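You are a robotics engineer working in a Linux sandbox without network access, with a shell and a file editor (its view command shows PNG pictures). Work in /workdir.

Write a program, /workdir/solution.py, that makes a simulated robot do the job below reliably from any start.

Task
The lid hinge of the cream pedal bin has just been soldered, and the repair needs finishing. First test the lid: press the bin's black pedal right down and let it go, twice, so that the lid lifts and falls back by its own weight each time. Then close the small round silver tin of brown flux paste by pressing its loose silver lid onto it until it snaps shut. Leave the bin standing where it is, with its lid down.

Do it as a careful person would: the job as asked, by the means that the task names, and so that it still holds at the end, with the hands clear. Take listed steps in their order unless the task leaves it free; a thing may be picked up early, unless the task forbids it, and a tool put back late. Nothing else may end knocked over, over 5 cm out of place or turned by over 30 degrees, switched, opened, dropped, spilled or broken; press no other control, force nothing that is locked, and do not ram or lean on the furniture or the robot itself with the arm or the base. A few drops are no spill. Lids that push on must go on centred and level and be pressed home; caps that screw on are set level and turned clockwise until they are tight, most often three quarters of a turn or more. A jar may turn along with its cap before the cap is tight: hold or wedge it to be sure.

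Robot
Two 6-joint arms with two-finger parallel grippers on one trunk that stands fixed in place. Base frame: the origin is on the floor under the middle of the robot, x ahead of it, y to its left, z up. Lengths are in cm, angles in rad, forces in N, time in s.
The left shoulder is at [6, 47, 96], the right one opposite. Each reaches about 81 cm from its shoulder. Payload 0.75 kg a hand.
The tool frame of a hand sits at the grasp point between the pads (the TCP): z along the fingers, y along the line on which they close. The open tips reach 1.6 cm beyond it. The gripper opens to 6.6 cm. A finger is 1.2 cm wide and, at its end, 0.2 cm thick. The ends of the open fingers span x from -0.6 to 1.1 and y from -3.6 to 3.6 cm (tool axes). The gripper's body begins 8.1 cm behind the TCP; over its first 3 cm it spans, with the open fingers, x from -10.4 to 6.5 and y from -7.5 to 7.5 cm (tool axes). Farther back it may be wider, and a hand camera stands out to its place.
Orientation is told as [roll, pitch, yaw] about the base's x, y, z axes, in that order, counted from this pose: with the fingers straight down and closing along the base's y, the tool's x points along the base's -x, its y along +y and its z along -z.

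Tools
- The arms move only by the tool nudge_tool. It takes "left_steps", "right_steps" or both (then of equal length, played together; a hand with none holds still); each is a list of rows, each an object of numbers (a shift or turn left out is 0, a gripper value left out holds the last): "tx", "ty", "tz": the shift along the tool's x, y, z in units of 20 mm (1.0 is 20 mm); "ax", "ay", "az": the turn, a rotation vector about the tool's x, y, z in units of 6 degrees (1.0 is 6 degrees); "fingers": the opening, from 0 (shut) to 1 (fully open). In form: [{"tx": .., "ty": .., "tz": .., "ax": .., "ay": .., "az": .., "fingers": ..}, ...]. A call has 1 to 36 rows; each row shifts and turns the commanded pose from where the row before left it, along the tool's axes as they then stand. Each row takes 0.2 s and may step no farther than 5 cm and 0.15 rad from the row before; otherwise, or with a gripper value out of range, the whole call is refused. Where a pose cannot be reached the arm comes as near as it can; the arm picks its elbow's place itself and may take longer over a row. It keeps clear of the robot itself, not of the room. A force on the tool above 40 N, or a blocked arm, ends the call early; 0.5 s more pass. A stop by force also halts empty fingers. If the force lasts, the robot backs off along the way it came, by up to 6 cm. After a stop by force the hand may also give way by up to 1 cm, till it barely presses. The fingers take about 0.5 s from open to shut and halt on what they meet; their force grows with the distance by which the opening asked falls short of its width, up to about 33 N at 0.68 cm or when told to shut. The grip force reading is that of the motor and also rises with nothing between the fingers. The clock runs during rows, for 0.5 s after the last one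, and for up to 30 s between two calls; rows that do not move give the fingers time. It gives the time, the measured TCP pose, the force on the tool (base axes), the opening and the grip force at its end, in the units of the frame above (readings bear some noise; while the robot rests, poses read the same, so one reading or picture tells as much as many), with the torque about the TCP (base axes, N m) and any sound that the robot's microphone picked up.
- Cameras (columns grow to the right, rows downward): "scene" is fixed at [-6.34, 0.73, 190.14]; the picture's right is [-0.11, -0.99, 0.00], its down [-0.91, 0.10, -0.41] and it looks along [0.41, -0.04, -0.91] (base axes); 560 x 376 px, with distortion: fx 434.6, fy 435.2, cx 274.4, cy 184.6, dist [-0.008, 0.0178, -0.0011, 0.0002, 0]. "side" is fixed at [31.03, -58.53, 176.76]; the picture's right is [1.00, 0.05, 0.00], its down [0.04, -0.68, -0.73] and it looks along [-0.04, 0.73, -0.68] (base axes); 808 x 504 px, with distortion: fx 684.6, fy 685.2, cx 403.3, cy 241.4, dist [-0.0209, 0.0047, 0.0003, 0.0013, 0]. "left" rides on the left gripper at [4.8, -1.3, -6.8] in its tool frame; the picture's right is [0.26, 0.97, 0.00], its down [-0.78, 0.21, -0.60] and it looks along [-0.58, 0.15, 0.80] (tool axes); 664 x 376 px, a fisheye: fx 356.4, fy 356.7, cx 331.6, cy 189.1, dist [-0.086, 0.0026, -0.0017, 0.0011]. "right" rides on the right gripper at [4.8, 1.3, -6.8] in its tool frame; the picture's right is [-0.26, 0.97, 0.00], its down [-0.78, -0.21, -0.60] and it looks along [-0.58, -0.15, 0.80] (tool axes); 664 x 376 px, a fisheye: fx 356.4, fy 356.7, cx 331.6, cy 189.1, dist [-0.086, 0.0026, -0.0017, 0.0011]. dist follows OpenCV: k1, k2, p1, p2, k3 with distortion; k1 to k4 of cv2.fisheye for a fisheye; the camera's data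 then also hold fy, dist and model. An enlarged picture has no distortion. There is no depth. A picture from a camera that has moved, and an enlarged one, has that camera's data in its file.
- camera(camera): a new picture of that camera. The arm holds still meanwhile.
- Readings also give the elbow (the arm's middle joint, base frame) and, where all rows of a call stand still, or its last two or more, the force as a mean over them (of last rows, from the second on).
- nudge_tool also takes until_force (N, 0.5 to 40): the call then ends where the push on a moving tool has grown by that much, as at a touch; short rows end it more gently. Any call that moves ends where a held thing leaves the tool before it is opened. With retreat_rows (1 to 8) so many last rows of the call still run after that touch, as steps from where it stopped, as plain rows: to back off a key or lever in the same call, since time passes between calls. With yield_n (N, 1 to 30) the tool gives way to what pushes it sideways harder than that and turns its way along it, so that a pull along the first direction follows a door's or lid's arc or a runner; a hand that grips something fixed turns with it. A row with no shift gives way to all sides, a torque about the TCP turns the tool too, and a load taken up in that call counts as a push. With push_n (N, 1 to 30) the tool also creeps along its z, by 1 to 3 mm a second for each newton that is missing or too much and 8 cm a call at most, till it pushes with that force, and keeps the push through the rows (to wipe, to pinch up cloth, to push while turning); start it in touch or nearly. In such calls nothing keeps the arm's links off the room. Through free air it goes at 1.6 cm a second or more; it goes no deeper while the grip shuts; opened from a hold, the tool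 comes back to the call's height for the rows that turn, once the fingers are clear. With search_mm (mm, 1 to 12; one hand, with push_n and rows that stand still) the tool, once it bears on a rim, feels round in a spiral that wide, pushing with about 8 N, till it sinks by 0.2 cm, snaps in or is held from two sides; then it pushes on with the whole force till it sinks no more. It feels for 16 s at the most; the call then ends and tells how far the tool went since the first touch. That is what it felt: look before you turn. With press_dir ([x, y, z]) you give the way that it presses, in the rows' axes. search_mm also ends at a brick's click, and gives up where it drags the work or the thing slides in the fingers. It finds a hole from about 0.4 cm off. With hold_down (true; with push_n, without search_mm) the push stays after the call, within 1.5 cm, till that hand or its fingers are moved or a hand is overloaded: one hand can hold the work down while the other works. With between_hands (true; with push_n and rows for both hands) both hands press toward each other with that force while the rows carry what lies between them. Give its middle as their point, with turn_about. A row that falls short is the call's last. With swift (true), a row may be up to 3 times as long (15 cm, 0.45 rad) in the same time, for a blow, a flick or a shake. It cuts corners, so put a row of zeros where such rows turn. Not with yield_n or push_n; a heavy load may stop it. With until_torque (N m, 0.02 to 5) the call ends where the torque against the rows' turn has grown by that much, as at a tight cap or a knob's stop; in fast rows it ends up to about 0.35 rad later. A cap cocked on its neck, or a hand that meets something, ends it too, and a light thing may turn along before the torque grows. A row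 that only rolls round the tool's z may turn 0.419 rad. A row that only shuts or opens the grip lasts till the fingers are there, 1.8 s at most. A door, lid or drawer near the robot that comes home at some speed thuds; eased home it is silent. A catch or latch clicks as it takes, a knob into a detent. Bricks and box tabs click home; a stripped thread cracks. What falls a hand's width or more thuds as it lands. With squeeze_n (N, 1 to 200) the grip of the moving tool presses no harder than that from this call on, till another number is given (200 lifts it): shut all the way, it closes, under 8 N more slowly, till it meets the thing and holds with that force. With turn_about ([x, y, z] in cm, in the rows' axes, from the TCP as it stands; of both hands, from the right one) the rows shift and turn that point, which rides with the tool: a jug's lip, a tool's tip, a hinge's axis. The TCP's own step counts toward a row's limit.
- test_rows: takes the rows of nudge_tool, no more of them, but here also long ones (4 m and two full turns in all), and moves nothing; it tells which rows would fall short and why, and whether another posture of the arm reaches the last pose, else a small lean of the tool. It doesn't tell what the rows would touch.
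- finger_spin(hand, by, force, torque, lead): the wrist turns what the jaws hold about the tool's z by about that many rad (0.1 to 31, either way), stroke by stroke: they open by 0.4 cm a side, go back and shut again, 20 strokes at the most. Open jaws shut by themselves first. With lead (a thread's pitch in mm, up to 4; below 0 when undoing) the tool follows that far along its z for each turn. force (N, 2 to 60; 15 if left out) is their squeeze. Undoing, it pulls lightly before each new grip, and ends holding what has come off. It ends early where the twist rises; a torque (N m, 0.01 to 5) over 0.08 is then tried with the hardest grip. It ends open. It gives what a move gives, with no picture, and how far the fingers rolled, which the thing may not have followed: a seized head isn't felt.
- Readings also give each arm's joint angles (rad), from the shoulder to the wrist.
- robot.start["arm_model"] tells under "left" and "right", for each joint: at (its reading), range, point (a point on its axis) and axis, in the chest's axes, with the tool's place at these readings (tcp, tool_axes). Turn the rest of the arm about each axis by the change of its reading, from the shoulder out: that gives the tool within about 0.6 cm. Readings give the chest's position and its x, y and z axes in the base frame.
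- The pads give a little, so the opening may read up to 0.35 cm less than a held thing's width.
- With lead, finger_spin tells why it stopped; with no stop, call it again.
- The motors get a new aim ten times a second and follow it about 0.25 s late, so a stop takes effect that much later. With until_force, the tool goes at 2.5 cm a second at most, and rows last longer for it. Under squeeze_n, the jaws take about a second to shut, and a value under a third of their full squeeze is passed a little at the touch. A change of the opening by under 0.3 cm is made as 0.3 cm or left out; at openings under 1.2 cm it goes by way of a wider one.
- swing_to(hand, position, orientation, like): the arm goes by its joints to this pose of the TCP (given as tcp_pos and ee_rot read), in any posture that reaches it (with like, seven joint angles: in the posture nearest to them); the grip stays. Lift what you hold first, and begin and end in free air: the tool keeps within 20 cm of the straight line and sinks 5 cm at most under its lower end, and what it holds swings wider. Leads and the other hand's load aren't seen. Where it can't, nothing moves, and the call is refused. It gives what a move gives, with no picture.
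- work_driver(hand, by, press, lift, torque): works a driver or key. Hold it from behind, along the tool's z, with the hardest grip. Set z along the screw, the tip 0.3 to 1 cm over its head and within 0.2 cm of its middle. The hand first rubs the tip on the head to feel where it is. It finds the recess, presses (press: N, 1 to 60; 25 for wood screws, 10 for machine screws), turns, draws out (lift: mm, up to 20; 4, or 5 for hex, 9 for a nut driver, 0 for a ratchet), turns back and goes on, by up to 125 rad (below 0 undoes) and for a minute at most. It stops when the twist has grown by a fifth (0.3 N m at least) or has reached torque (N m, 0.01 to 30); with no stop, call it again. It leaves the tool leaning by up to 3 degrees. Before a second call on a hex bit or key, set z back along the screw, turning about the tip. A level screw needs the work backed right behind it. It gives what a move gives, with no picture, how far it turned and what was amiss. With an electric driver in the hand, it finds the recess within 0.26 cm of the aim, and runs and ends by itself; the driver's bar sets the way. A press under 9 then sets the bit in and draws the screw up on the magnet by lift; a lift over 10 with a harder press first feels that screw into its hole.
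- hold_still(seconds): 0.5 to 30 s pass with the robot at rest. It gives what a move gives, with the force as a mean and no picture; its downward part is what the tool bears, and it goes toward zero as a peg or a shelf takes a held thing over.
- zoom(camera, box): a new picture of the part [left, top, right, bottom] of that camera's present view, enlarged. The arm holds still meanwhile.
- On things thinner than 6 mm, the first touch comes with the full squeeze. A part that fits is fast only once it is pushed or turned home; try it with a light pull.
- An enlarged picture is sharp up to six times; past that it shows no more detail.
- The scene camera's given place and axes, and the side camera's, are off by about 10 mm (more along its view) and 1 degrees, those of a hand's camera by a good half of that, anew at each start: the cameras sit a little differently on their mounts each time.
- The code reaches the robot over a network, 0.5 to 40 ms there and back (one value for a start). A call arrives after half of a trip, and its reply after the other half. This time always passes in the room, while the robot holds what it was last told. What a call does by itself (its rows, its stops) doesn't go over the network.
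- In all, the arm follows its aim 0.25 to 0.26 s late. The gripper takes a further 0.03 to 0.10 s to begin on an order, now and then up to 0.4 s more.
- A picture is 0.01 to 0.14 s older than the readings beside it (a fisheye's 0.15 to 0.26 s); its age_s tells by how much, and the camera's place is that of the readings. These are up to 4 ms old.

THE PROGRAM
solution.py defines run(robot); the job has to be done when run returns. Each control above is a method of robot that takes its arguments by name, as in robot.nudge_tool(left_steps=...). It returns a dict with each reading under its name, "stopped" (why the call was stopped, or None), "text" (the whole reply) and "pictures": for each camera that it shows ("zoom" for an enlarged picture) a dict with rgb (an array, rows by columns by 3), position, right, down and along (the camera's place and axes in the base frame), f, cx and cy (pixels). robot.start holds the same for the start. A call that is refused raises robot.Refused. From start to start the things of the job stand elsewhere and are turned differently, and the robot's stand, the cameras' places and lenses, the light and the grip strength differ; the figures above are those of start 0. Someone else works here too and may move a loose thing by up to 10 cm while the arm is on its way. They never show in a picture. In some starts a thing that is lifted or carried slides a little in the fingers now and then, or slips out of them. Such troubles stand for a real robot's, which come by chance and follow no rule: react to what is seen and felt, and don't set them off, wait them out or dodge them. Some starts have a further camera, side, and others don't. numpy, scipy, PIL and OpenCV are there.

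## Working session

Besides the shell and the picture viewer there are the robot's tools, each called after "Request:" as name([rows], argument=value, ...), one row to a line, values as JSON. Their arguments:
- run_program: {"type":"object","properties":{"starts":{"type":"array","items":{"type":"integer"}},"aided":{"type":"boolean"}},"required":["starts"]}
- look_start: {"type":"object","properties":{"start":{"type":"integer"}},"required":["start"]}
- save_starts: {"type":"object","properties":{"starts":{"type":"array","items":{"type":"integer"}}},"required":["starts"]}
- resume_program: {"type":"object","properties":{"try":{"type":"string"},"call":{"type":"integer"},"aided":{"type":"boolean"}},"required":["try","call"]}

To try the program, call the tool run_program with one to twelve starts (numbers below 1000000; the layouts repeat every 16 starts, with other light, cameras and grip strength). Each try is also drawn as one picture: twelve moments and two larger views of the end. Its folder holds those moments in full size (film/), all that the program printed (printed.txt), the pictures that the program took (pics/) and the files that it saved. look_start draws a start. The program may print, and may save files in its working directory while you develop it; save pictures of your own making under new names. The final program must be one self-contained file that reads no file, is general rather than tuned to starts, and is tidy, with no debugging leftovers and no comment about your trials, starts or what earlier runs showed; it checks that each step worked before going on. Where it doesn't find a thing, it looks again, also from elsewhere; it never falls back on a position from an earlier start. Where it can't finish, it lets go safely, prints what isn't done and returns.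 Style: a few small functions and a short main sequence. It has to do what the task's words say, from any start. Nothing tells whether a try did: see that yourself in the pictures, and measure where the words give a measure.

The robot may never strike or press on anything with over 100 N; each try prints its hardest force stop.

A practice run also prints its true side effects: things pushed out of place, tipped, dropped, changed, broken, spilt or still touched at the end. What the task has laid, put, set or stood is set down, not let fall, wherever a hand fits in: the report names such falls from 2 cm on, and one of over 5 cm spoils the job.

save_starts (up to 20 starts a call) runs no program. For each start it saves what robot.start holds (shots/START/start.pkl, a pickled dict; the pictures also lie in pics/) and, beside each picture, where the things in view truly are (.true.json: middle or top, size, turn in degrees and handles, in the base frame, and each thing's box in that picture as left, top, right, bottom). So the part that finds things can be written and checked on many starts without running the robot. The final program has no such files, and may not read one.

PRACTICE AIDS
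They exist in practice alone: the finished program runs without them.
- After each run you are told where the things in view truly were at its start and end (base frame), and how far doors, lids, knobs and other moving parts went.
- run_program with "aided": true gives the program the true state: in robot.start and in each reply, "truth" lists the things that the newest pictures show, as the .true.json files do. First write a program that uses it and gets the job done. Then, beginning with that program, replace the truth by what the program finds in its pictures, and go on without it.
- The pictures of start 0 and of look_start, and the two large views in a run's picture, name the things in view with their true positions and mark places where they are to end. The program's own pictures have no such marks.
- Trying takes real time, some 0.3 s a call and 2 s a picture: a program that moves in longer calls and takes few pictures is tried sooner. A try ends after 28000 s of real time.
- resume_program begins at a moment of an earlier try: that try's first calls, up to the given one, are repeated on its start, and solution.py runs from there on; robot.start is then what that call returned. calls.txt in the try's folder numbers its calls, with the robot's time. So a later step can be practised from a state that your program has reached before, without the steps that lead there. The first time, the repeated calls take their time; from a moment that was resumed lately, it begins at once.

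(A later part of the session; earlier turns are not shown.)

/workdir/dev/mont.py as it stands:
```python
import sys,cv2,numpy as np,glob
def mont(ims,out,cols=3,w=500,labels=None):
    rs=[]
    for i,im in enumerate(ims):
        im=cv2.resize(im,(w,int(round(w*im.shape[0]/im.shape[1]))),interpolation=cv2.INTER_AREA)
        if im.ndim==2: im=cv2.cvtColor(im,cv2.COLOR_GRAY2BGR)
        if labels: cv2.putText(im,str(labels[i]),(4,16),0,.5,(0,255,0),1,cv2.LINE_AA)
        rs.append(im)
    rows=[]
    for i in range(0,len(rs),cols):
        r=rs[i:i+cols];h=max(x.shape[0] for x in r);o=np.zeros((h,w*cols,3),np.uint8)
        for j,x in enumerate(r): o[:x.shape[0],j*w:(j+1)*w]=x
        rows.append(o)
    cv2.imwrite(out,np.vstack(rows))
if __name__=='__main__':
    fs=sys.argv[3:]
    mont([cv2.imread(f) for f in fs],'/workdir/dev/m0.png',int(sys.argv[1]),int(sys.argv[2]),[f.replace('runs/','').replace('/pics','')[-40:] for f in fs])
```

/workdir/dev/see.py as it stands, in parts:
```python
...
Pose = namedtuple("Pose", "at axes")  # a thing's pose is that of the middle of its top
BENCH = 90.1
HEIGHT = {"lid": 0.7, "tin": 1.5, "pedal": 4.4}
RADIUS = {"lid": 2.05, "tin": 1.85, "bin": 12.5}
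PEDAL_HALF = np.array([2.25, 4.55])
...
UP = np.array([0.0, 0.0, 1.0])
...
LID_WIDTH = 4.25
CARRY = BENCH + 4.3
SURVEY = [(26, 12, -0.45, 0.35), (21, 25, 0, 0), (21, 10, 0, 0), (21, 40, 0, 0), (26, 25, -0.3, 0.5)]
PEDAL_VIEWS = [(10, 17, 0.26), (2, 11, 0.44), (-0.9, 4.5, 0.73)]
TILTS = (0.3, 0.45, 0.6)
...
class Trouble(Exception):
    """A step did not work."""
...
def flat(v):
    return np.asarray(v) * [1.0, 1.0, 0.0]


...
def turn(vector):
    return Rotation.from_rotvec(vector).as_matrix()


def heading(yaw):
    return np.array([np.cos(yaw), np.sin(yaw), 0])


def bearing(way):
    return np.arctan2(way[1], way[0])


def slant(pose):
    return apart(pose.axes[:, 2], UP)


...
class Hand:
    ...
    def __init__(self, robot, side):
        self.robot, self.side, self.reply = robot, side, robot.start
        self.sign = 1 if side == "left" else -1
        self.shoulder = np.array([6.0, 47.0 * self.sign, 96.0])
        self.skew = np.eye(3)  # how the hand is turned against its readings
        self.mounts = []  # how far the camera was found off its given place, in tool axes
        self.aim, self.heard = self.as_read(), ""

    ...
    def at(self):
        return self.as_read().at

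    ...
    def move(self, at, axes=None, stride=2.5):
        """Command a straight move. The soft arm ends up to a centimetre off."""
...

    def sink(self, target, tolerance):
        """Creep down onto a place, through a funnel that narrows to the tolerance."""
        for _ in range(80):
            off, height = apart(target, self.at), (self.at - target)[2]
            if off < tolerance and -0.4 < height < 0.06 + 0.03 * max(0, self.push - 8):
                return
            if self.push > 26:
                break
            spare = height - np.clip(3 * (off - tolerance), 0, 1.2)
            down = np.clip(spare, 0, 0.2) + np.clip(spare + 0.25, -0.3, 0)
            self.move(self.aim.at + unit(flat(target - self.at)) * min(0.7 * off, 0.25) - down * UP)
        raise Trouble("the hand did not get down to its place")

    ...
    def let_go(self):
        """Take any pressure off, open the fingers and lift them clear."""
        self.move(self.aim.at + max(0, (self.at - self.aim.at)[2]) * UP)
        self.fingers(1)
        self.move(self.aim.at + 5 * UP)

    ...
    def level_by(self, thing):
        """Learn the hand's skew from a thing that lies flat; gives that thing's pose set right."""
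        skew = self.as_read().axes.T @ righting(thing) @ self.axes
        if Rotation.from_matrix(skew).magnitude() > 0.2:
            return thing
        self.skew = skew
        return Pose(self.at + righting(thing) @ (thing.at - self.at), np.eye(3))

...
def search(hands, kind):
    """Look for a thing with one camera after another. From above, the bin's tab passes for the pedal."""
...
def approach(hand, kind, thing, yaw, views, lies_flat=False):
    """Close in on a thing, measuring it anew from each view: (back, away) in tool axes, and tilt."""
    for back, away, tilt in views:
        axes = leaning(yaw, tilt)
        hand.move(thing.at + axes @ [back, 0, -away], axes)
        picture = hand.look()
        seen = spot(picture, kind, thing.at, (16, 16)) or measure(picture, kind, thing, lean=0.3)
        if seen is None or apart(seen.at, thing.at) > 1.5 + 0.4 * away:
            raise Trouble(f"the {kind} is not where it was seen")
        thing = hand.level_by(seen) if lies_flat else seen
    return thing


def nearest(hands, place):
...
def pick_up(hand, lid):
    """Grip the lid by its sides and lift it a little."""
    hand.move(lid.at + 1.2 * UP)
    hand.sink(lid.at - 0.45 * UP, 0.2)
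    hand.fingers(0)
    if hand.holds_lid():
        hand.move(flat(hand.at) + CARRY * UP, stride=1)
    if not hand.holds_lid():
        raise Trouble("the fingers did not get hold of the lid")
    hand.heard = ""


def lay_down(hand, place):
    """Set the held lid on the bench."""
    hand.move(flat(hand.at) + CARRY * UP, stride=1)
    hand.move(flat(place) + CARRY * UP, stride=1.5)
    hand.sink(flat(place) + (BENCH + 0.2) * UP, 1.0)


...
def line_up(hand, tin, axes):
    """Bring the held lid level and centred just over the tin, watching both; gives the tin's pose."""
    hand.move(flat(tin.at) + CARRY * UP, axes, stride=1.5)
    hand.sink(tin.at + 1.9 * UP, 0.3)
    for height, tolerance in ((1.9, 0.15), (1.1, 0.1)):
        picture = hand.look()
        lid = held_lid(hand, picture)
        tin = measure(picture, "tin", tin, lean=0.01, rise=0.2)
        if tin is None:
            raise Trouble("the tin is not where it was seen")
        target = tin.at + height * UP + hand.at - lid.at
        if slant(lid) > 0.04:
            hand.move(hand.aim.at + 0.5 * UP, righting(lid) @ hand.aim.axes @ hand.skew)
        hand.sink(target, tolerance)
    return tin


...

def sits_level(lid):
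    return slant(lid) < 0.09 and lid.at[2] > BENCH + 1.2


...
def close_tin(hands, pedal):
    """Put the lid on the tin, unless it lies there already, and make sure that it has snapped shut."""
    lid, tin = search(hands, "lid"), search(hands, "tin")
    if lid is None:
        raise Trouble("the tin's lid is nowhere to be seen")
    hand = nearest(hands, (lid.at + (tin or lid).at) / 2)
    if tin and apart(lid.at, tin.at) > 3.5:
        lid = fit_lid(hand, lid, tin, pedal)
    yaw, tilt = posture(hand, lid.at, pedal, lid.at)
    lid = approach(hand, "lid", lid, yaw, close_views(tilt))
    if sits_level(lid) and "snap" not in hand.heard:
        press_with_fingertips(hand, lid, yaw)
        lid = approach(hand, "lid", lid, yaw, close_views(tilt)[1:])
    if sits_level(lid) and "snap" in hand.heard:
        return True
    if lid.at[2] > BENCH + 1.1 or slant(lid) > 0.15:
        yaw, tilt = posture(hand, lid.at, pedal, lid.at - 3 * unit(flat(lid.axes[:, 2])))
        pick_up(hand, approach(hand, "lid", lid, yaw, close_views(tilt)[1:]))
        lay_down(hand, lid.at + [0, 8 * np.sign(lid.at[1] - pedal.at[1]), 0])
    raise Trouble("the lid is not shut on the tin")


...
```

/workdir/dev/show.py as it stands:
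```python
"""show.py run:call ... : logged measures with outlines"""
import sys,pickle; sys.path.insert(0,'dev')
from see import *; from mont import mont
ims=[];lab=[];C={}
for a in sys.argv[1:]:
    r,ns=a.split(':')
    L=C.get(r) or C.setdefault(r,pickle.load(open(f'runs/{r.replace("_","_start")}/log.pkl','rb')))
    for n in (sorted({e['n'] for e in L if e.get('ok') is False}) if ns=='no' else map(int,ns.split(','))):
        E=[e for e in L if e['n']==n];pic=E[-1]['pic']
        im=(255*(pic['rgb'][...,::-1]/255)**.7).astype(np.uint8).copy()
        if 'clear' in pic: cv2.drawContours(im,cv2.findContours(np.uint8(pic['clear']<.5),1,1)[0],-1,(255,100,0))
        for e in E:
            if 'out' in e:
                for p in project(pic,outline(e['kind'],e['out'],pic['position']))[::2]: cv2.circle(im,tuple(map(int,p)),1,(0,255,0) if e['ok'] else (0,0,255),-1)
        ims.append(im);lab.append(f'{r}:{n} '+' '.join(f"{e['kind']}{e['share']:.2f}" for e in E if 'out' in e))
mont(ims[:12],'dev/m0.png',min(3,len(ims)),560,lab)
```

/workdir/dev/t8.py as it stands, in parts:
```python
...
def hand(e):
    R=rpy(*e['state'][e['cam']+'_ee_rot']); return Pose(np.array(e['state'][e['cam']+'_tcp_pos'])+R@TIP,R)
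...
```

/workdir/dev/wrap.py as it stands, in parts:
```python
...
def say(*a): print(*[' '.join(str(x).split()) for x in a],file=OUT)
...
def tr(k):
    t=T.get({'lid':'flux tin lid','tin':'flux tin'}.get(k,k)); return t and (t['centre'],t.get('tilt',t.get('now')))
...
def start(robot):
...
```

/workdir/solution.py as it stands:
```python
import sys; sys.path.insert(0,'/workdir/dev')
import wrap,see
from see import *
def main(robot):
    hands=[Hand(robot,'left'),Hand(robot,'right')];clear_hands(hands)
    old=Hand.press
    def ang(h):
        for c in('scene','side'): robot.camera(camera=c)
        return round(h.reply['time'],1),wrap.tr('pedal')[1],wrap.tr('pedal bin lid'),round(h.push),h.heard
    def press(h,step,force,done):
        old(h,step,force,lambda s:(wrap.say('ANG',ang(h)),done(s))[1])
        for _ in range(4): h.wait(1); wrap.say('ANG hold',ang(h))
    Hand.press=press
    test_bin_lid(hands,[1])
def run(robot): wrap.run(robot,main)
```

Request:
run_program(starts=[14], aided=true)

```text
start 14: the program ran to its end; ended at 76 s after 94 calls; force stops 0; side effects: none; picture: runs/011_start14/film.png
truly, at the start (base frame, cm): pedal middle [45.5, -8.1, 94.0], turned to -0.0 degrees (shut 0.0, open 6.0); flux tin middle [31.7, 11.9, 90.8], turned 46.0 degrees; flux tin lid middle [41.0, 23.0, 90.4], turned -90.0 degrees; white jig wire middle [59.9, 31.3, 92.0], turned to 12.0 degrees (shut -8.0, open 22.0); pedal bin middle [60.0, -12.0, 107.3], turned -105.0 degrees; pedal bin lid middle [59.9, -12.0, 126.4], turned to -0.0 degrees (shut 0.0, open 94.0); potentiometer wiring jig middle [61.5, 35.0, 91.6], turned -81.0 degrees; yellow polishing cloth middle [60.3, 15.7, 90.2], its own corners [[51.3, 21.6, 90.2],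 [54.2, 6.5, 90.3], [69.0, 10.3, 90.4], [66.3, 24.9, 90.3]], 97% lying open; loose guitar neck middle [52.4, 56.5, 91.2], turned -89.0 degrees; spare machine head middle [68.6, 28.0, 91.7], turned -150.0 degrees; spare machine head middle [67.9, 43.5, 91.7], turned -70.0 degrees
truly, at the end (base frame, cm): pedal middle [45.5, -8.1, 94.0], turned to -0.0 degrees (shut 0.0, open 6.0); flux tin middle [31.7, 11.9, 90.8], turned 46.0 degrees; pedal bin middle [60.0, -12.0, 107.3], turned -105.0 degrees; yellow polishing cloth middle [60.3, 15.7, 90.2], its own corners [[51.3, 21.6, 90.2], [54.2, 6.5, 90.3], [69.0, 10.3, 90.4], [66.3, 24.9, 90.3]], 97% lying open; pedal bin lid middle [59.9, -12.0, 126.4], turned to -0.0 degrees (shut 0.0, open 94.0); flux tin lid middle [41.0, 23.0, 90.4], turned -90.0 degrees; loose guitar neck middle [52.4, 56.5, 91.2], turned -89.0 degrees; felt wax dauber middle [73.0, 13.0, 93.1], turned -90.0 degrees; white jig wire middle [59.9, 31.3, 92.0], turned to 12.0 degrees (shut -8.0, open 22.0); potentiometer wiring jig middle [61.5, 35.0, 91.6], turned -81.0 degrees; spring clamp middle [74.2, -37.1, 91.3], turned -90.0 degrees; green screwdriver middle [85.3, -1.0, 91.1], turned -82.0 degrees
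truly, parts that move: pedal turns from 0 (shut) to 6 (open) degrees: -0 at the start, -0 to 6.5 on the way, -0 at the end; white jig wire turns from -8 (shut) to 22 (open) degrees: 12 at the start, 12 to 12 on the way, 12 at the end; pedal bin lid turns from 0 (shut) to 94 (open) degrees: -0 at the start, -0 to 35.8 on the way, -0 at the end
```

```bash
cd /workdir && grep ANG runs/011_start14/notes.txt | cut -c1-120; head -30 runs/010_start14/notes.txt | grep -v mv | cut -c1-120 | head -24; python3 dev/show.py 010_14:5,17,21,28,31 010_1:5
```

```text
ANG (53.8, -0.0, ([59.9, -12.0, 126.4], -0.0), 7, '')
ANG (54.7, 0.0, ([59.9, -12.0, 126.4], -0.0), 10, '')
ANG (55.5, 0.0, ([59.9, -12.0, 126.4], -0.0), 15, '')
ANG (56.4, 0.2, ([59.9, -12.0, 126.8], 1.7), 16, '')
ANG (57.2, 0.4, ([60.0, -12.0, 127.3], 4.1), 18, '')
ANG (58.1, 0.7, ([60.2, -12.0, 128.0], 7.5), 20, '')
ANG (59.0, 1.7, ([60.9, -12.2, 130.2], 17.9), 20, '')
ANG (59.8, 3.4, ([63.0, -12.8, 133.5], 35.8), 19, '')
ANG (60.7, 5.5, ([63.0, -12.8, 133.5], 35.8), 16, 'click')
ANG (61.5, 6.5, ([63.0, -12.8, 133.5], 35.8), 17, 'click')
ANG (62.4, 6.5, ([63.0, -12.8, 133.5], 35.8), 20, 'click')
ANG hold (64.0, 6.5, ([63.0, -12.8, 133.5], 35.8), 20, 'click')
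ANG hold (65.7, 6.5, ([63.0, -12.8, 133.5], 35.8), 20, 'click')
ANG hold (67.3, 6.5, ([63.0, -12.8, 133.5], 35.8), 20, 'click')
ANG hold (69.0, 6.5, ([63.0, -12.8, 133.5], 35.8), 20, 'click')
5 look left mount 0 [] skew [0. 0. 0.]
8 look left mount 1 [ 0.65 -0.14 -0.87] skew [0. 0. 0.]
11 look left mount 2 [ 0.66 -0.14 -0.9 ] skew [0. 0. 0.]
14 look left mount 3 [ 0.64 -0.16 -0.88] skew [0. 0. 0.]
17 look left mount 4 [ 0.56 -0.14 -0.84] skew [0. 0. 0.]
17 measure pedal no 0.7 [ 43.68 -10.8 95.29] [-2.8 4.1] ([45.5, -8.1, 94.0], -0.0)
21 look right mount 1 [-0.41 0.31 0.28] skew [0. 0. 0.]
21 measure pedal OK 0.89 [ 45.9 -11.76 93.86] [0.3 4.9] ([45.5, -8.1, 94.0], -0.0)
22 SEARCH pedal [ 45.9 -11.76 94.5 ] [0.3 4.9] ([45.5, -8.1, 94.0], -0.0)
25 look right mount 2 [-0.41 0.31 0.26] skew [0. 0. 0.]
25 measure pedal OK 0.91 [ 45.81 -11.09 94.06] [0.3 4.9] ([45.5, -8.1, 94.0], -0.0)
28 look right mount 3 [-0.44 0.31 0.27] skew [0. 0. 0.]
28 measure pedal OK 0.93 [ 45.92 -10.19 94.18] [0.9 3.9] ([45.5, -8.1, 94.0], -0.0)
31 look right mount 4 [-0.34 0.3 0.21] skew [0. 0. 0.]
31 measure pedal OK 0.87 [ 47.45 -10.05 94.2 ] [ 9.9 -3.4] ([45.5, -8.1, 94.0], -0.0)
31 APPROACH pedal [ 47.45 -10.05 94.2 ] [ 9.9 -3.4] ([45.5, -8.1, 94.0], -0.0)
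```

View /workdir/dev/m0.png

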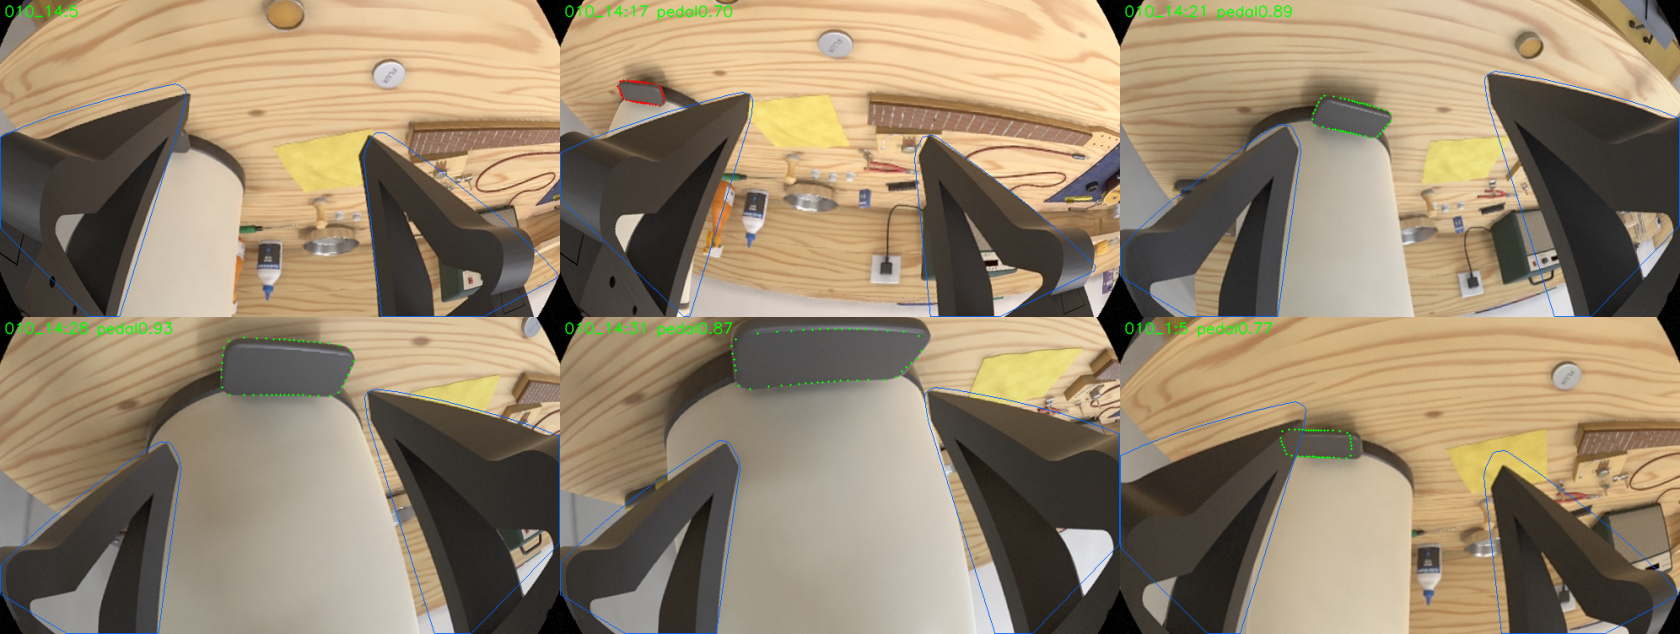

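```bash
cd /workdir && ls runs/011_start14/pics/*side.png | tail -9; python3 dev/mont.py 3 560 $(ls runs/011_start14/pics/*side.png | tail -9 | sed -n '1p;2p;9p') $(ls runs/011_start14/pics/*scene.png | tail -9 | sed -n '1p;2p;9p')
```

```text
runs/011_start14/pics/072_side.png
runs/011_start14/pics/075_side.png
runs/011_start14/pics/078_side.png
runs/011_start14/pics/081_side.png
runs/011_start14/pics/084_side.png
runs/011_start14/pics/087_side.png
runs/011_start14/pics/090_side.png
runs/011_start14/pics/093_side.png
runs/011_start14/pics/096_side.png
```

View /workdir/dev/m0.png

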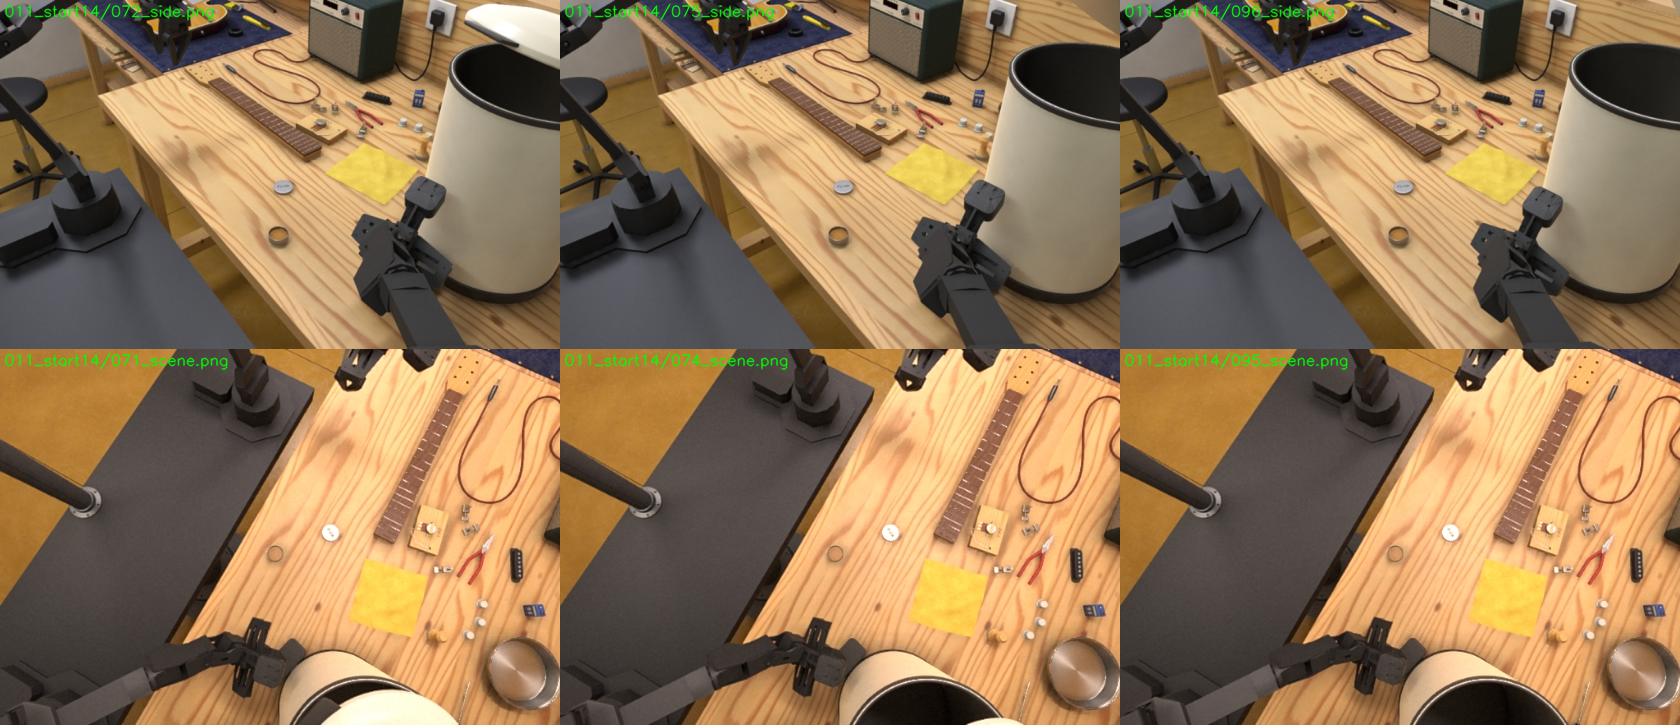

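```bash
cd /workdir && sed -i 's/(-0.9, 4.5, 0.73)\]/(1.2, 5.2, 0.73)]/; s/SURVEY = .*/SURVEY = [(26, 12, -0.6, 0.65), (26, 25, -0.6, 0.5), (21, 25, 0, 0), (21, 10, 0, 0), (21, 40, 0, 0)]/' dev/see.py
cat > dev/build.sh <<'EOF'
grep -v '#DEV' /workdir/dev/see.py > /workdir/solution.py && python3 -m py_compile /workdir/solution.py && wc -l /workdir/solution.py
EOF
cat > dev/devmode.sh <<'EOF'
printf "import sys; sys.path.insert(0,'/workdir/dev')\nfrom wrap import run\n" > /workdir/solution.py
EOF
cat > dev/margin.py <<'EOF'
import sys,glob,pickle,re; sys.path.insert(0,'dev')
from see import *
np.set_printoptions(precision=2,suppress=True,linewidth=200)
A=[]
for d in sorted(sum((glob.glob(f'runs/{a}_*') for a in sys.argv[1:]),[])):
    L=[e for e in pickle.load(open(d+'/log.pkl','rb')) if 'out' in e];o=[]
    for a,b in zip(L,L[1:]):
        if b['kw'].get('lean')==0.01 and b['ok'] and b['true']['lid']:
            tl,tt=(np.array(b['true'][k][0]) for k in('lid','tin'));Q=turn(bearing(tt-[6,47,0])*UP)
            err=((b['out'].at-a['out'].at)-(tt-tl+[0,0,.68]))@Q;A.append(err)
            o.append(f"{err} sl{np.degrees(slant(a['out'])):.1f}/{b['true']['lid'][1]} q{a['share']:.2f},{b['share']:.2f}")
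    N=open(d+'/notes.txt').read().split('\n')
    sn=next((i for i,l in enumerate(N) if 'snap' in l),0)
    sunk=[l for l in N[:sn] if 'SUNK' in l][-2:]
    def off(l):
        try: a,b=(np.array(eval(x)) for x in re.findall(r'\((\[[^\]]*\])',l)[-2:]); return f"{(a-b)[:2].round(1)}{a[2]}"
        except Exception: return ''
    print(d[5:],*o,'|',*map(off,sunk),'F',re.findall(r'F \[.*? (\S+) ?\]',N[sn]))
print(np.mean(A,0),np.std(A,0))
EOF
python3 dev/margin.py 010; grep -A42 "APPROACH lid" runs/010_start9/notes.txt | grep -v look | head -44| cut -c1-190
```

```text
010_start0 [-0.01 -0.06 -0.2 ] sl0.7/2 q0.99,1.00 [-0.07 -0.05 -0.12] sl0.7/1 q0.99,1.00 | [-0.1  0. ]92.4 [-0.1  0. ]91.9 F ['12.6']
010_start1 [-0.03 -0.08 -0.18] sl0.5/1 q1.00,1.00 [-0.04 -0.01 -0.11] sl0.5/1 q1.00,1.00 | [-0.1  0. ]92.5 [-0.2  0. ]91.9 F ['16.2']
010_start11 [-0.04  0.04 -0.19] sl1.1/1 q1.00,1.00 [-0.06  0.01 -0.06] sl0.9/1 q1.00,1.00 | [-0.1  0.1]92.4 [0. 0.]91.8 F ['15.4']
010_start14 [-0.06  0.03 -0.17] sl1.2/1 q0.98,1.00 [-0.05  0.02 -0.16] sl1.2/2 q1.00,1.00 | [-0.1  0.1]92.4 [0.  0.1]91.9 F ['15.8']
010_start3 [-0.05 -0.08 -0.16] sl0.9/1 q0.99,1.00 [-0.05 -0.02 -0.17] sl1.3/1 q0.99,1.00 | [0. 0.]92.4 [0. 0.]91.8 F ['14.']
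010_start9 [-0.04 -0.02 -0.16] sl1.1/2 q0.99,1.00 [-0.01  0.   -0.14] sl1.1/1 q1.00,1.00 | [-0.1  0. ]92.5 [-0.2  0. ]92.0 F ['14.6']
[-0.04 -0.02 -0.15] [0.02 0.04 0.04]
93 APPROACH lid [46.07 28.12 91.19] [0. 0.] ([46.0, 28.0, 90.4], 0)
94 mv l [45.66 28.45 92.39] lag [-0.41 0.32 -0. ] [ 0.2 0.3 -0.1] F [-13.8 6. -0.5] 6.59 
95 mv l [45.93 28.24 92.19] lag [-0.34 0.28 -0. ] [ 0.2 0.2 -0.2] F [-13.9 7.2 -2. ] 6.59 
96 mv l [46.03 28.17 92.08] lag [-0.33 0.29 0.09] [ 0.2 0.2 -0.2] F [-13. 5.9 -0.5] 6.59 
97 mv l [46.15 28.12 92. ] lag [-0.25 0.28 0.21] [ 0.1 0.1 -0.2] F [-11.1 3.5 0.3] 6.59 
98 mv l [46.29 28.04 91.9 ] lag [-0.05 0.2 0.31] [ 0. -0.1 -0.2] F [-5.1 2.6 4.3] 6.59 
99 mv l [46.39 27.99 91.93] lag [0.19 0.08 0.54] [-0.1 -0.5 -0.1] F [ 3.8 -0.8 7. ] 6.59 
100 mv l [46.19 28.04 91.58] lag [0.21 0.04 0.39] [-0.1 -0.3 -0.1] F [ 4.9 -1.4 6.2] 6.59 
101 mv l [46.02 28.07 91.3 ] lag [0.12 0.02 0.31] [ 0. -0.2 -0.1] F [ 6.2 -2.3 6.3] 6.59 
102 mv l [46.04 28.07 91.26] lag [ 0.1 -0.02 0.47] [-0. -0.3 -0.1] F [ 4.5 -1.7 6.2] 6.59 
103 mv l [46.07 28.08 91.21] lag [ 0.11 -0.05 0.62] [ 0. -0.5 -0.1] F [ 3.4 -2.2 6.9] 6.59 
104 mv l [46.13 28.07 91.04] lag [ 0.16 -0.09 0.65] [ 0. -0.5 -0.2] F [ 3. -1.6 7.5] 6.59 
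105 mv l [46.1 28.08 90.87] lag [ 0.17 -0.12 0.68] [-0. -0.6 -0.3] F [ 2. -2.4 6.9] 6.59 
106 mv l [46.13 28.1 90.78] lag [ 0.21 -0.13 0.72] [-0. -0.6 -0.2] F [ 2.3 -3. 11. ] 6.59 
106 SUNK [46.07 28.12 90.74] [ 0.05 -0.02 0.04] ([46.0, 28.0, 90.4], 0) ([38.5, 21.4, 90.8], 0)
107 mv l [46.23 28.31 90.76] lag [0.31 0.08 0.7 ] [-0. -0.9 -0.2] F [0.3 1.2 7.5] 4.19  ([46.2, 28.3, 90.5], 0) ([38.5, 21.4, 90.8], 0)
108 mv l [45.88 28.4 92.99] lag [-0.35 0.09 -1.41] [ 0.8 1.8 -0.4] F [ -0.5 1.1 -10.1] 4.19  ([45.9, 28.5, 92.7], 2) ([38.5, 21.4, 90.8], 0)
109 mv l [38.62 21.33 93.6 ] lag [ 0.21 0.02 -0.8 ] [0.7 0.8 0.2] F [15.4 -8.6 1.3] 4.19  ([38.8, 21.5, 93.3], 2) ([38.5, 21.4, 90.8], 0)
109 SUNK [38.41 21.32 93.9 ] [ 0.21 0.02 -0.3 ] ([38.8, 21.5, 93.3], 2) ([38.5, 21.4, 90.8], 0)
111 measure lid OK 0.99 [38.6 21.28 94.09] [ 0.7 -0.9] ([38.7, 21.5, 93.3], 2)
111 measure tin OK 1.0 [38.36 21.19 92.11] [ 0. -0.] ([38.5, 21.4, 90.8], 0)
112 mv l [38.34 21.21 93.63] lag [ 0.1 -0.04 -0.77] [0.7 0.8 0.2] F [14. -9.6 1. ] 4.19  ([38.5, 21.4, 93.3], 2) ([38.5, 21.4, 90.8], 0)
113 mv l [38.3 21.23 93.54] lag [ 0.07 -0.02 -0.74] [0.7 0.7 0.2] F [13.7 -8.2 1.2] 4.19  ([38.5, 21.4, 93.2], 1) ([38.5, 21.4, 90.8], 0)
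113 SUNK [38.33 21.21 93.5 ] [-0.03 0.02 0.03] ([38.5, 21.4, 93.2], 1) ([38.5, 21.4, 90.8], 0)
115 measure lid OK 1.0 [38.33 21.23 94.01] [ 0.7 -0.8] ([38.5, 21.4, 93.2], 1)
115 measure tin OK 1.0 [38.33 21.24 92.15] [ 0.1 -0. ] ([38.5, 21.4, 90.8], 0)
116 mv l [38.32 21.21 93.51] lag [ 0.1 -0.04 -0.57] [0.6 0.5 0.3] F [13.1 -8.8 1.8] 4.19  ([38.5, 21.4, 93.2], 1) ([38.5, 21.4, 90.8], 0)
117 mv l [38.32 21.24 93.38] lag [ 0.13 -0.04 -0.5 ] [0.6 0.5 0.3] F [12.2 -7.9 1.9] 4.19  ([38.5, 21.4, 93.1], 1) ([38.5, 21.4, 90.8], 0)
118 mv l [38.24 21.31 93.2 ] lag [ 0.09 0.02 -0.48] [0.6 0.5 0.4] F [10.9 -9.2 1.6] 4.19  ([38.4, 21.5, 92.9], 1) ([38.5, 21.4, 90.8], 0)
119 mv l [38.29 21.29 93.11] lag [ 0.11 0.05 -0.37] [0.4 0.3 0.4] F [ 9.9 -7.6 2.7] 4.19  ([38.4, 21.5, 92.8], 1) ([38.5, 21.4, 90.8], 0)
120 mv l [38.28 21.29 92.99] lag [ 0.12 0.08 -0.29] [0.5 0.1 0.4] F [ 9.8 -6.5 3.5] 4.19  ([38.4, 21.5, 92.7], 1) ([38.5, 21.4, 90.8], 0)
121 mv l [38.31 21.25 92.95] lag [ 0.15 0.07 -0.12] [ 0.3 -0.1 0.4] F [ 9.2 -4.7 3.7] 4.19  ([38.4, 21.4, 92.7], 1) ([38.5, 21.4, 90.8], 0)
122 mv l [38.26 21.26 92.89] lag [ 0.13 0.08 -0. ] [ 0.3 -0.1 0.4] F [ 7.8 -5.6 4.5] 4.19  ([38.4, 21.4, 92.6], 1) ([38.5, 21.4, 90.8], 0)
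123 mv l [38.24 21.27 92.79] lag [0.1 0.1 0.02] [ 0.3 -0.1 0.4] F [ 7.4 -5.2 4.7] 4.19  ([38.4, 21.4, 92.5], 1) ([38.5, 21.4, 90.8], 0)
123 SUNK [38.27 21.25 92.76] [-0.03 0.02 0.02] ([38.4, 21.4, 92.5], 1) ([38.5, 21.4, 90.8], 0)
124 mv l [38.22 21.29 92.69] lag [0.08 0.12 0.12] [ 0.2 -0.2 0.4] F [ 6.5 -4.3 4.3] 4.19  ([38.4, 21.4, 92.4], 0) ([38.5, 21.4, 90.8], 0)
125 mv l [38.31 21.2 92.69] lag [0.16 0.05 0.33] [ 0.1 -0.4 0.4] F [ 3.9 -3.5 5.2] 4.19  ([38.4, 21.4, 92.4], 0) ([38.5, 21.4, 90.8], 0)
126 mv l [38.29 21.21 92.57] lag [0.19 0.01 0.41] [-0.1 -0.6 0.3] F [ 4.9 -3.6 7.1] 4.19  ([38.4, 21.4, 92.3], 0) ([38.5, 21.4, 90.8], 0)
127 mv l [38.26 21.24 92.45] lag [ 0.2 -0.01 0.49] [-0.1 -0.7 0.3] F [ 3.8 -2.7 6.2] 4.19  ([38.4, 21.4, 92.2], 0) ([38.5, 21.4, 90.8], 0)
128 mv l [38.23 21.26 92.3 ] lag [ 0.18 -0.01 0.54] [-0.1 -0.7 0.2] F [ 3.2 -3.2 7.7] 4.19  ([38.3, 21.4, 92.0], 0) ([38.5, 21.4, 90.8], 0)
129 mv l [38.22 21.27 92.26] lag [ 0.17 -0.01 0.56] [-0.1 -0.7 0.3] F [ 1.7 -2.9 6.1] 4.19  ([38.3, 21.4, 92.0], 0) ([38.5, 21.4, 90.8], 0)
--
145 APPROACH lid [38.03 21.44 92.4 ] [ 0.1 -0.3] ([38.1, 21.5, 91.6], 0)
146 mv l [36.6 22.87 95.18] lag [-0.16 0.35 0.03] [0.4 0. 0.4] F [-10.2 7.5 -1.5] 6.59 snap
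```

```bash
cd /workdir && python3 - <<'EOF'
s=open('dev/see.py').read()
s=s.replace('"tin": 1.85','"tin": 1.86')
s=s.replace("CARRY = BENCH + 4.3","CARRY = 4.2")
s=s.replace('''        self.mounts = []  #''','''        self.bench = BENCH  # the bench's height in this arm's readings
        self.mounts = []  #''')
s=s.replace('''    def sink(self''','''    def carry_to(self, place, axes=None):
        """Move slowly and low over the bench, so that nothing could fall far."""
        self.move(flat(place) + (self.bench + CARRY) * UP, axes, stride=1.2)

    def sink(self''')
s=s.replace("hand.move(flat(hand.at) + CARRY * UP, stride=1)","hand.carry_to(hand.at)")
s=s.replace("hand.move(flat(place) + CARRY * UP, stride=1.5)","hand.carry_to(place)")
s=s.replace("hand.move(flat(tin.at) + CARRY * UP, axes, stride=1.5)","hand.carry_to(tin.at, axes)")
s=s.replace("(BENCH + 0.2) * UP","(hand.bench + 0.25) * UP")
s=s.replace("lid.at[2] > BENCH + 1.2","lid.at[2] > hand.bench + 1.2").replace("lid.at[2] > BENCH + 1.1","lid.at[2] > hand.bench + 1.2").replace("sits_level(lid)","sits_level(hand, lid)")
s=s.replace('''        thing = hand.level_by(seen) if lies_flat else seen
    return thing''','''        thing = hand.level_by(seen) if lies_flat else seen
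    if lies_flat:
        hand.bench = thing.at[2] - HEIGHT[kind]
    return thing''')
open('dev/see.py','w').write(s)
EOF
cat > dev/fault.py <<'EOF'
import sys; sys.path.insert(0,'/workdir/dev')
import wrap,see
from see import *
def main(robot):
    rng=np.random.default_rng(int(robot.start['pictures']['scene']['rgb'].sum()))
    see.ATTEMPTS=14
    def pedal_only(hands,l): return see.search(hands,'pedal')
    see.test_bin_lid=pedal_only
    faults=['away','rim','lean','rim-abort','lean-abort','nopress']
    old=see.line_up
    class Skip(Exception): pass
    def line_up(hand,tin,axes):
        f=faults[0] if faults else None; d=heading(rng.uniform(0,6.3)); wrap.say('FAULT',f,d)
        if f=='away':
            faults.pop(0); return old(hand,Pose(tin.at+rng.uniform(3,6)*d,tin.axes),axes)
        tin=old(hand,tin,axes)
        if f is None: return tin
        faults.pop(0)
        if f!='nopress':
            t=hand.at+d*(rng.uniform(.4,1.2) if 'rim' in f else rng.uniform(2.2,3.2))
            hand.move(t+2*UP);hand.sink(t,.2)
        if f=='rim': return tin
        hand.sink(hand.at-.3*UP,1);hand.let_go()
        if 'abort' in f: raise Trouble('injected')
        raise Skip(tin)
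    see.line_up=line_up
    oldfit=see.fit_lid
    def fit(*a):
        try: return oldfit(*a)
        except Skip as e: return Pose(e.args[0].at+.2*UP,np.eye(3))
    see.fit_lid=fit
    see.print=lambda *a:wrap.say('PRINT',*a,wrap.tr('lid'),wrap.tr('tin'))
    see.run(robot)
def run(robot): wrap.run(robot,main)
EOF
cp dev/fault.py solution.py
```

```text
(no output)
```

Request:
run_program(starts=[2,6,20,31], aided=true)

```text
start 2: the program ran to its end; ended at 424 s after 553 calls; force stops 0; side effects: none; picture: runs/012_start2/film.png
truly, at the start (base frame, cm): pedal middle [45.5, -8.1, 94.0], turned to -0.0 degrees (shut 0.0, open 6.0); flux tin middle [35.4, 12.5, 90.8], turned 47.0 degrees; flux tin lid middle [41.0, 23.0, 90.4], turned -90.0 degrees; white jig wire middle [59.9, 31.3, 92.0], turned to 12.0 degrees (shut -8.0, open 22.0); yellow polishing cloth middle [60.3, 15.7, 90.2], its own corners [[51.3, 21.6, 90.2], [54.2, 6.5, 90.3], [69.0, 10.3, 90.4], [66.3, 24.9, 90.3]], 97% lying open; potentiometer wiring jig middle [61.5, 35.0, 91.6], turned -81.0 degrees; loose guitar neck middle [52.4, 56.5, 91.2], turned -89.0 degrees; spare machine head middle [68.6, 28.0, 91.7], turned -150.0 degrees; spare machine head middle [67.9, 43.5, 91.7], turned -70.0 degrees; spare machine head middle [70.7, 40.3, 91.7], turned 50.0 degrees; felt wax dauber middle [73.0, 13.0, 93.1], turned -90.0 degrees
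truly, at the end (base frame, cm): pedal middle [45.5, -8.1, 94.0], turned to -0.0 degrees (shut 0.0, open 6.0); flux tin middle [34.8, 13.0, 90.8], turned 47.0 degrees; loose guitar neck middle [52.4, 56.5, 91.2], turned -89.0 degrees; white jig wire middle [59.9, 31.3, 92.0], turned to 12.0 degrees (shut -8.0, open 22.0); potentiometer wiring jig middle [61.5, 35.0, 91.6], turned -81.0 degrees; flux tin lid middle [34.9, 13.0, 91.7], turned -130.0 degrees; spare machine head middle [67.9, 43.5, 91.7], turned -70.0 degrees
truly, parts that move: pedal turns from 0 (shut) to 6 (open) degrees: -0 at the start, -0 to -0 on the way, -0 at the end; white jig wire turns from -8 (shut) to 22 (open) degrees: 12 at the start, 12 to 12 on the way, 12 at the end; pedal bin lid turns from 0 (shut) to 94 (open) degrees: -0 at the start, -0 to -0 on the way, -0 at the end; red pliers handle turns from 0 (shut) to 32 (open) degrees: -0 at the start, -0 to -0 on the way, -0 at the end; amplifier power switch turns from -12 (shut) to 12 (open) degrees: -12 at the start, -12 to -12 on the way, -12 at the end; amplifier volume knob turns from 0 (shut) to 270 (open) degrees: 0 at the start, 0 to 0 on the way, 0 at the end

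start 6: the program ran to its end; ended at 456 s after 647 calls; force stops 0; side effects: none; picture: runs/012_start6/film.png
truly, at the start (base frame, cm): pedal middle [45.5, 1.9, 94.0], turned to -0.0 degrees (shut 0.0, open 6.0); flux tin middle [47.7, 23.2, 90.8], turned 52.0 degrees; flux tin lid middle [41.0, 33.0, 90.4], turned -90.0 degrees; yellow polishing cloth middle [60.3, 25.7, 90.2], its own corners [[51.3, 31.6, 90.2], [54.2, 16.5, 90.3], [69.0, 20.3, 90.4], [66.3, 34.9, 90.3]], 97% lying open; potentiometer wiring jig middle [61.5, 45.0, 91.6], turned -81.0 degrees
truly, at the end (base frame, cm): pedal middle [45.5, 1.9, 94.0], turned to -0.0 degrees (shut 0.0, open 6.0); flux tin middle [46.1, 24.1, 90.8], turned 52.0 degrees; flux tin lid middle [45.3, 24.6, 91.8], turned -92.0 degrees; loose guitar neck middle [52.4, 66.5, 91.2], turned -89.0 degrees; white jig wire middle [59.9, 41.3, 92.0], turned to 12.0 degrees (shut -8.0, open 22.0); potentiometer wiring jig middle [61.5, 45.0, 91.6], turned -81.0 degrees; yellow polishing cloth middle [60.3, 25.7, 90.2], its own corners [[51.3, 31.6, 90.2], [54.2, 16.5, 90.3], [69.0, 20.3, 90.4], [66.3, 34.9, 90.3]], 97% lying open
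truly, parts that move: pedal turns from 0 (shut) to 6 (open) degrees: -0 at the start, -0 to -0 on the way, -0 at the end; pedal bin lid turns from 0 (shut) to 94 (open) degrees: -0 at the start, -0 to -0 on the way, -0 at the end; white jig wire turns from -8 (shut) to 22 (open) degrees: 12 at the start, 12 to 12 on the way, 12 at the end; red pliers handle turns from 0 (shut) to 32 (open) degrees: -0 at the start, -0 to -0 on the way, -0 at the end; kitchen scale tare button slides from 0 (shut) to 2 (open) mm: -0 at the start, -0 to -0 on the way, -0 at the end

start 20: the program ran to its end; ended at 614 s after 783 calls; force stops 0; side effects: none; picture: runs/012_start20/film.png
truly, at the start (base frame, cm): pedal middle [46.0, -4.8, 94.0], turned to -0.0 degrees (shut 0.0, open 6.0); flux tin middle [29.2, 17.0, 90.8], turned -102.0 degrees; flux tin lid middle [41.0, 28.0, 90.4], turned -90.0 degrees; white jig wire middle [59.9, 36.3, 92.0], turned to 12.0 degrees (shut -8.0, open 22.0); loose guitar neck middle [52.4, 61.5, 91.2], turned -89.0 degrees; potentiometer wiring jig middle [61.5, 40.0, 91.6], turned -81.0 degrees; yellow polishing cloth middle [60.3, 20.7, 90.2], its own corners [[51.3, 26.6, 90.2], [54.2, 11.5, 90.3], [69.0, 15.3, 90.4], [66.3, 29.9, 90.3]], 97% lying open; spare machine head middle [68.6, 33.0, 91.7], turned -150.0 degrees; spare machine head middle [67.9, 48.5, 91.7], turned -70.0 degrees; spare machine head middle [70.7, 45.3, 91.7], turned 50.0 degrees; red pliers handle middle [74.1, 39.5, 90.5], turned to -0.0 degrees (shut 0.0, open 32.0)
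truly, at the end (base frame, cm): pedal middle [46.0, -4.8, 94.0], turned to -0.0 degrees (shut 0.0, open 6.0); flux tin middle [28.0, 16.8, 90.8], turned -97.0 degrees; loose guitar neck middle [52.4, 61.5, 91.2], turned -89.0 degrees; flux tin lid middle [28.6, 18.3, 91.6], turned -96.0 degrees; white jig wire middle [59.9, 36.3, 92.0], turned to 12.0 degrees (shut -8.0, open 22.0); potentiometer wiring jig middle [61.4, 40.0, 91.6], turned -81.0 degrees; spare machine head middle [67.9, 48.5, 91.7], turned -70.0 degrees
truly, parts that move: pedal turns from 0 (shut) to 6 (open) degrees: -0 at the start, -0 to -0 on the way, -0 at the end; white jig wire turns from -8 (shut) to 22 (open) degrees: 12 at the start, 12 to 12 on the way, 12 at the end; red pliers handle turns from 0 (shut) to 32 (open) degrees: -0 at the start, -0 to -0 on the way, -0 at the end; pedal bin lid turns from 0 (shut) to 94 (open) degrees: -0 at the start, -0 to -0 on the way, -0 at the end; amplifier power switch turns from -12 (shut) to 12 (open) degrees: -12 at the start, -12 to -12 on the way, -12 at the end; amplifier volume knob turns from 0 (shut) to 270 (open) degrees: 0 at the start, 0 to 0 on the way, 0 at the end

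start 31: the program ran to its end; ended at 578 s after 735 calls; force stops 0; side effects: none; picture: runs/012_start31/film.png
truly, at the start (base frame, cm): pedal middle [45.5, 1.9, 94.0], turned to -0.0 degrees (shut 0.0, open 6.0); flux tin middle [41.6, 17.2, 90.8], turned 160.0 degrees; flux tin lid middle [41.0, 33.0, 90.4], turned -90.0 degrees; yellow polishing cloth middle [60.3, 25.7, 90.2], its own corners [[51.3, 31.6, 90.2], [54.2, 16.5, 90.3], [69.0, 20.3, 90.4], [66.3, 34.9, 90.3]], 97% lying open; white jig wire middle [59.9, 41.3, 92.0], turned to 12.0 degrees (shut -8.0, open 22.0); potentiometer wiring jig middle [61.5, 45.0, 91.6], turned -81.0 degrees; spare machine head middle [68.6, 38.0, 91.7], turned -150.0 degrees; loose guitar neck middle [52.4, 66.5, 91.2], turned -89.0 degrees; pedal bin middle [60.0, -2.0, 107.3], turned -105.0 degrees; felt wax dauber middle [73.0, 23.0, 93.1], turned -90.0 degrees; pedal bin lid middle [59.9, -2.0, 126.4], turned to -0.0 degrees (shut 0.0, open 94.0)
truly, at the end (base frame, cm): pedal middle [45.5, 1.9, 94.0], turned to -0.0 degrees (shut 0.0, open 6.0); flux tin middle [40.8, 18.1, 90.8], turned 158.0 degrees; loose guitar neck middle [52.4, 66.5, 91.2], turned -89.0 degrees; white jig wire middle [59.9, 41.3, 92.0], turned to 12.0 degrees (shut -8.0, open 22.0); flux tin lid middle [40.1, 18.4, 91.8], turned -141.0 degrees; potentiometer wiring jig middle [61.5, 45.0, 91.6], turned -81.0 degrees; yellow polishing cloth middle [60.3, 25.7, 90.2], its own corners [[51.3, 31.6, 90.2], [54.2, 16.5, 90.3], [69.0, 20.3, 90.4], [66.3, 34.9, 90.3]], 97% lying open; spare machine head middle [67.9, 53.5, 91.7], turned -70.0 degrees
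truly, parts that move: pedal turns from 0 (shut) to 6 (open) degrees: -0 at the start, -0 to -0 on the way, -0 at the end; white jig wire turns from -8 (shut) to 22 (open) degrees: 12 at the start, 12 to 12 on the way, 12 at the end; pedal bin lid turns from 0 (shut) to 94 (open) degrees: -0 at the start, -0 to -0 on the way, -0 at the end; red pliers handle turns from 0 (shut) to 32 (open) degrees: -0 at the start, -0 to -0 on the way, -0 at the end; amplifier power switch turns from -12 (shut) to 12 (open) degrees: -12 at the start, -12 to -12 on the way, -12 at the end; amplifier volume knob turns from 0 (shut) to 270 (open) degrees: 0 at the start, 0 to 0 on the way, 0 at the end
```

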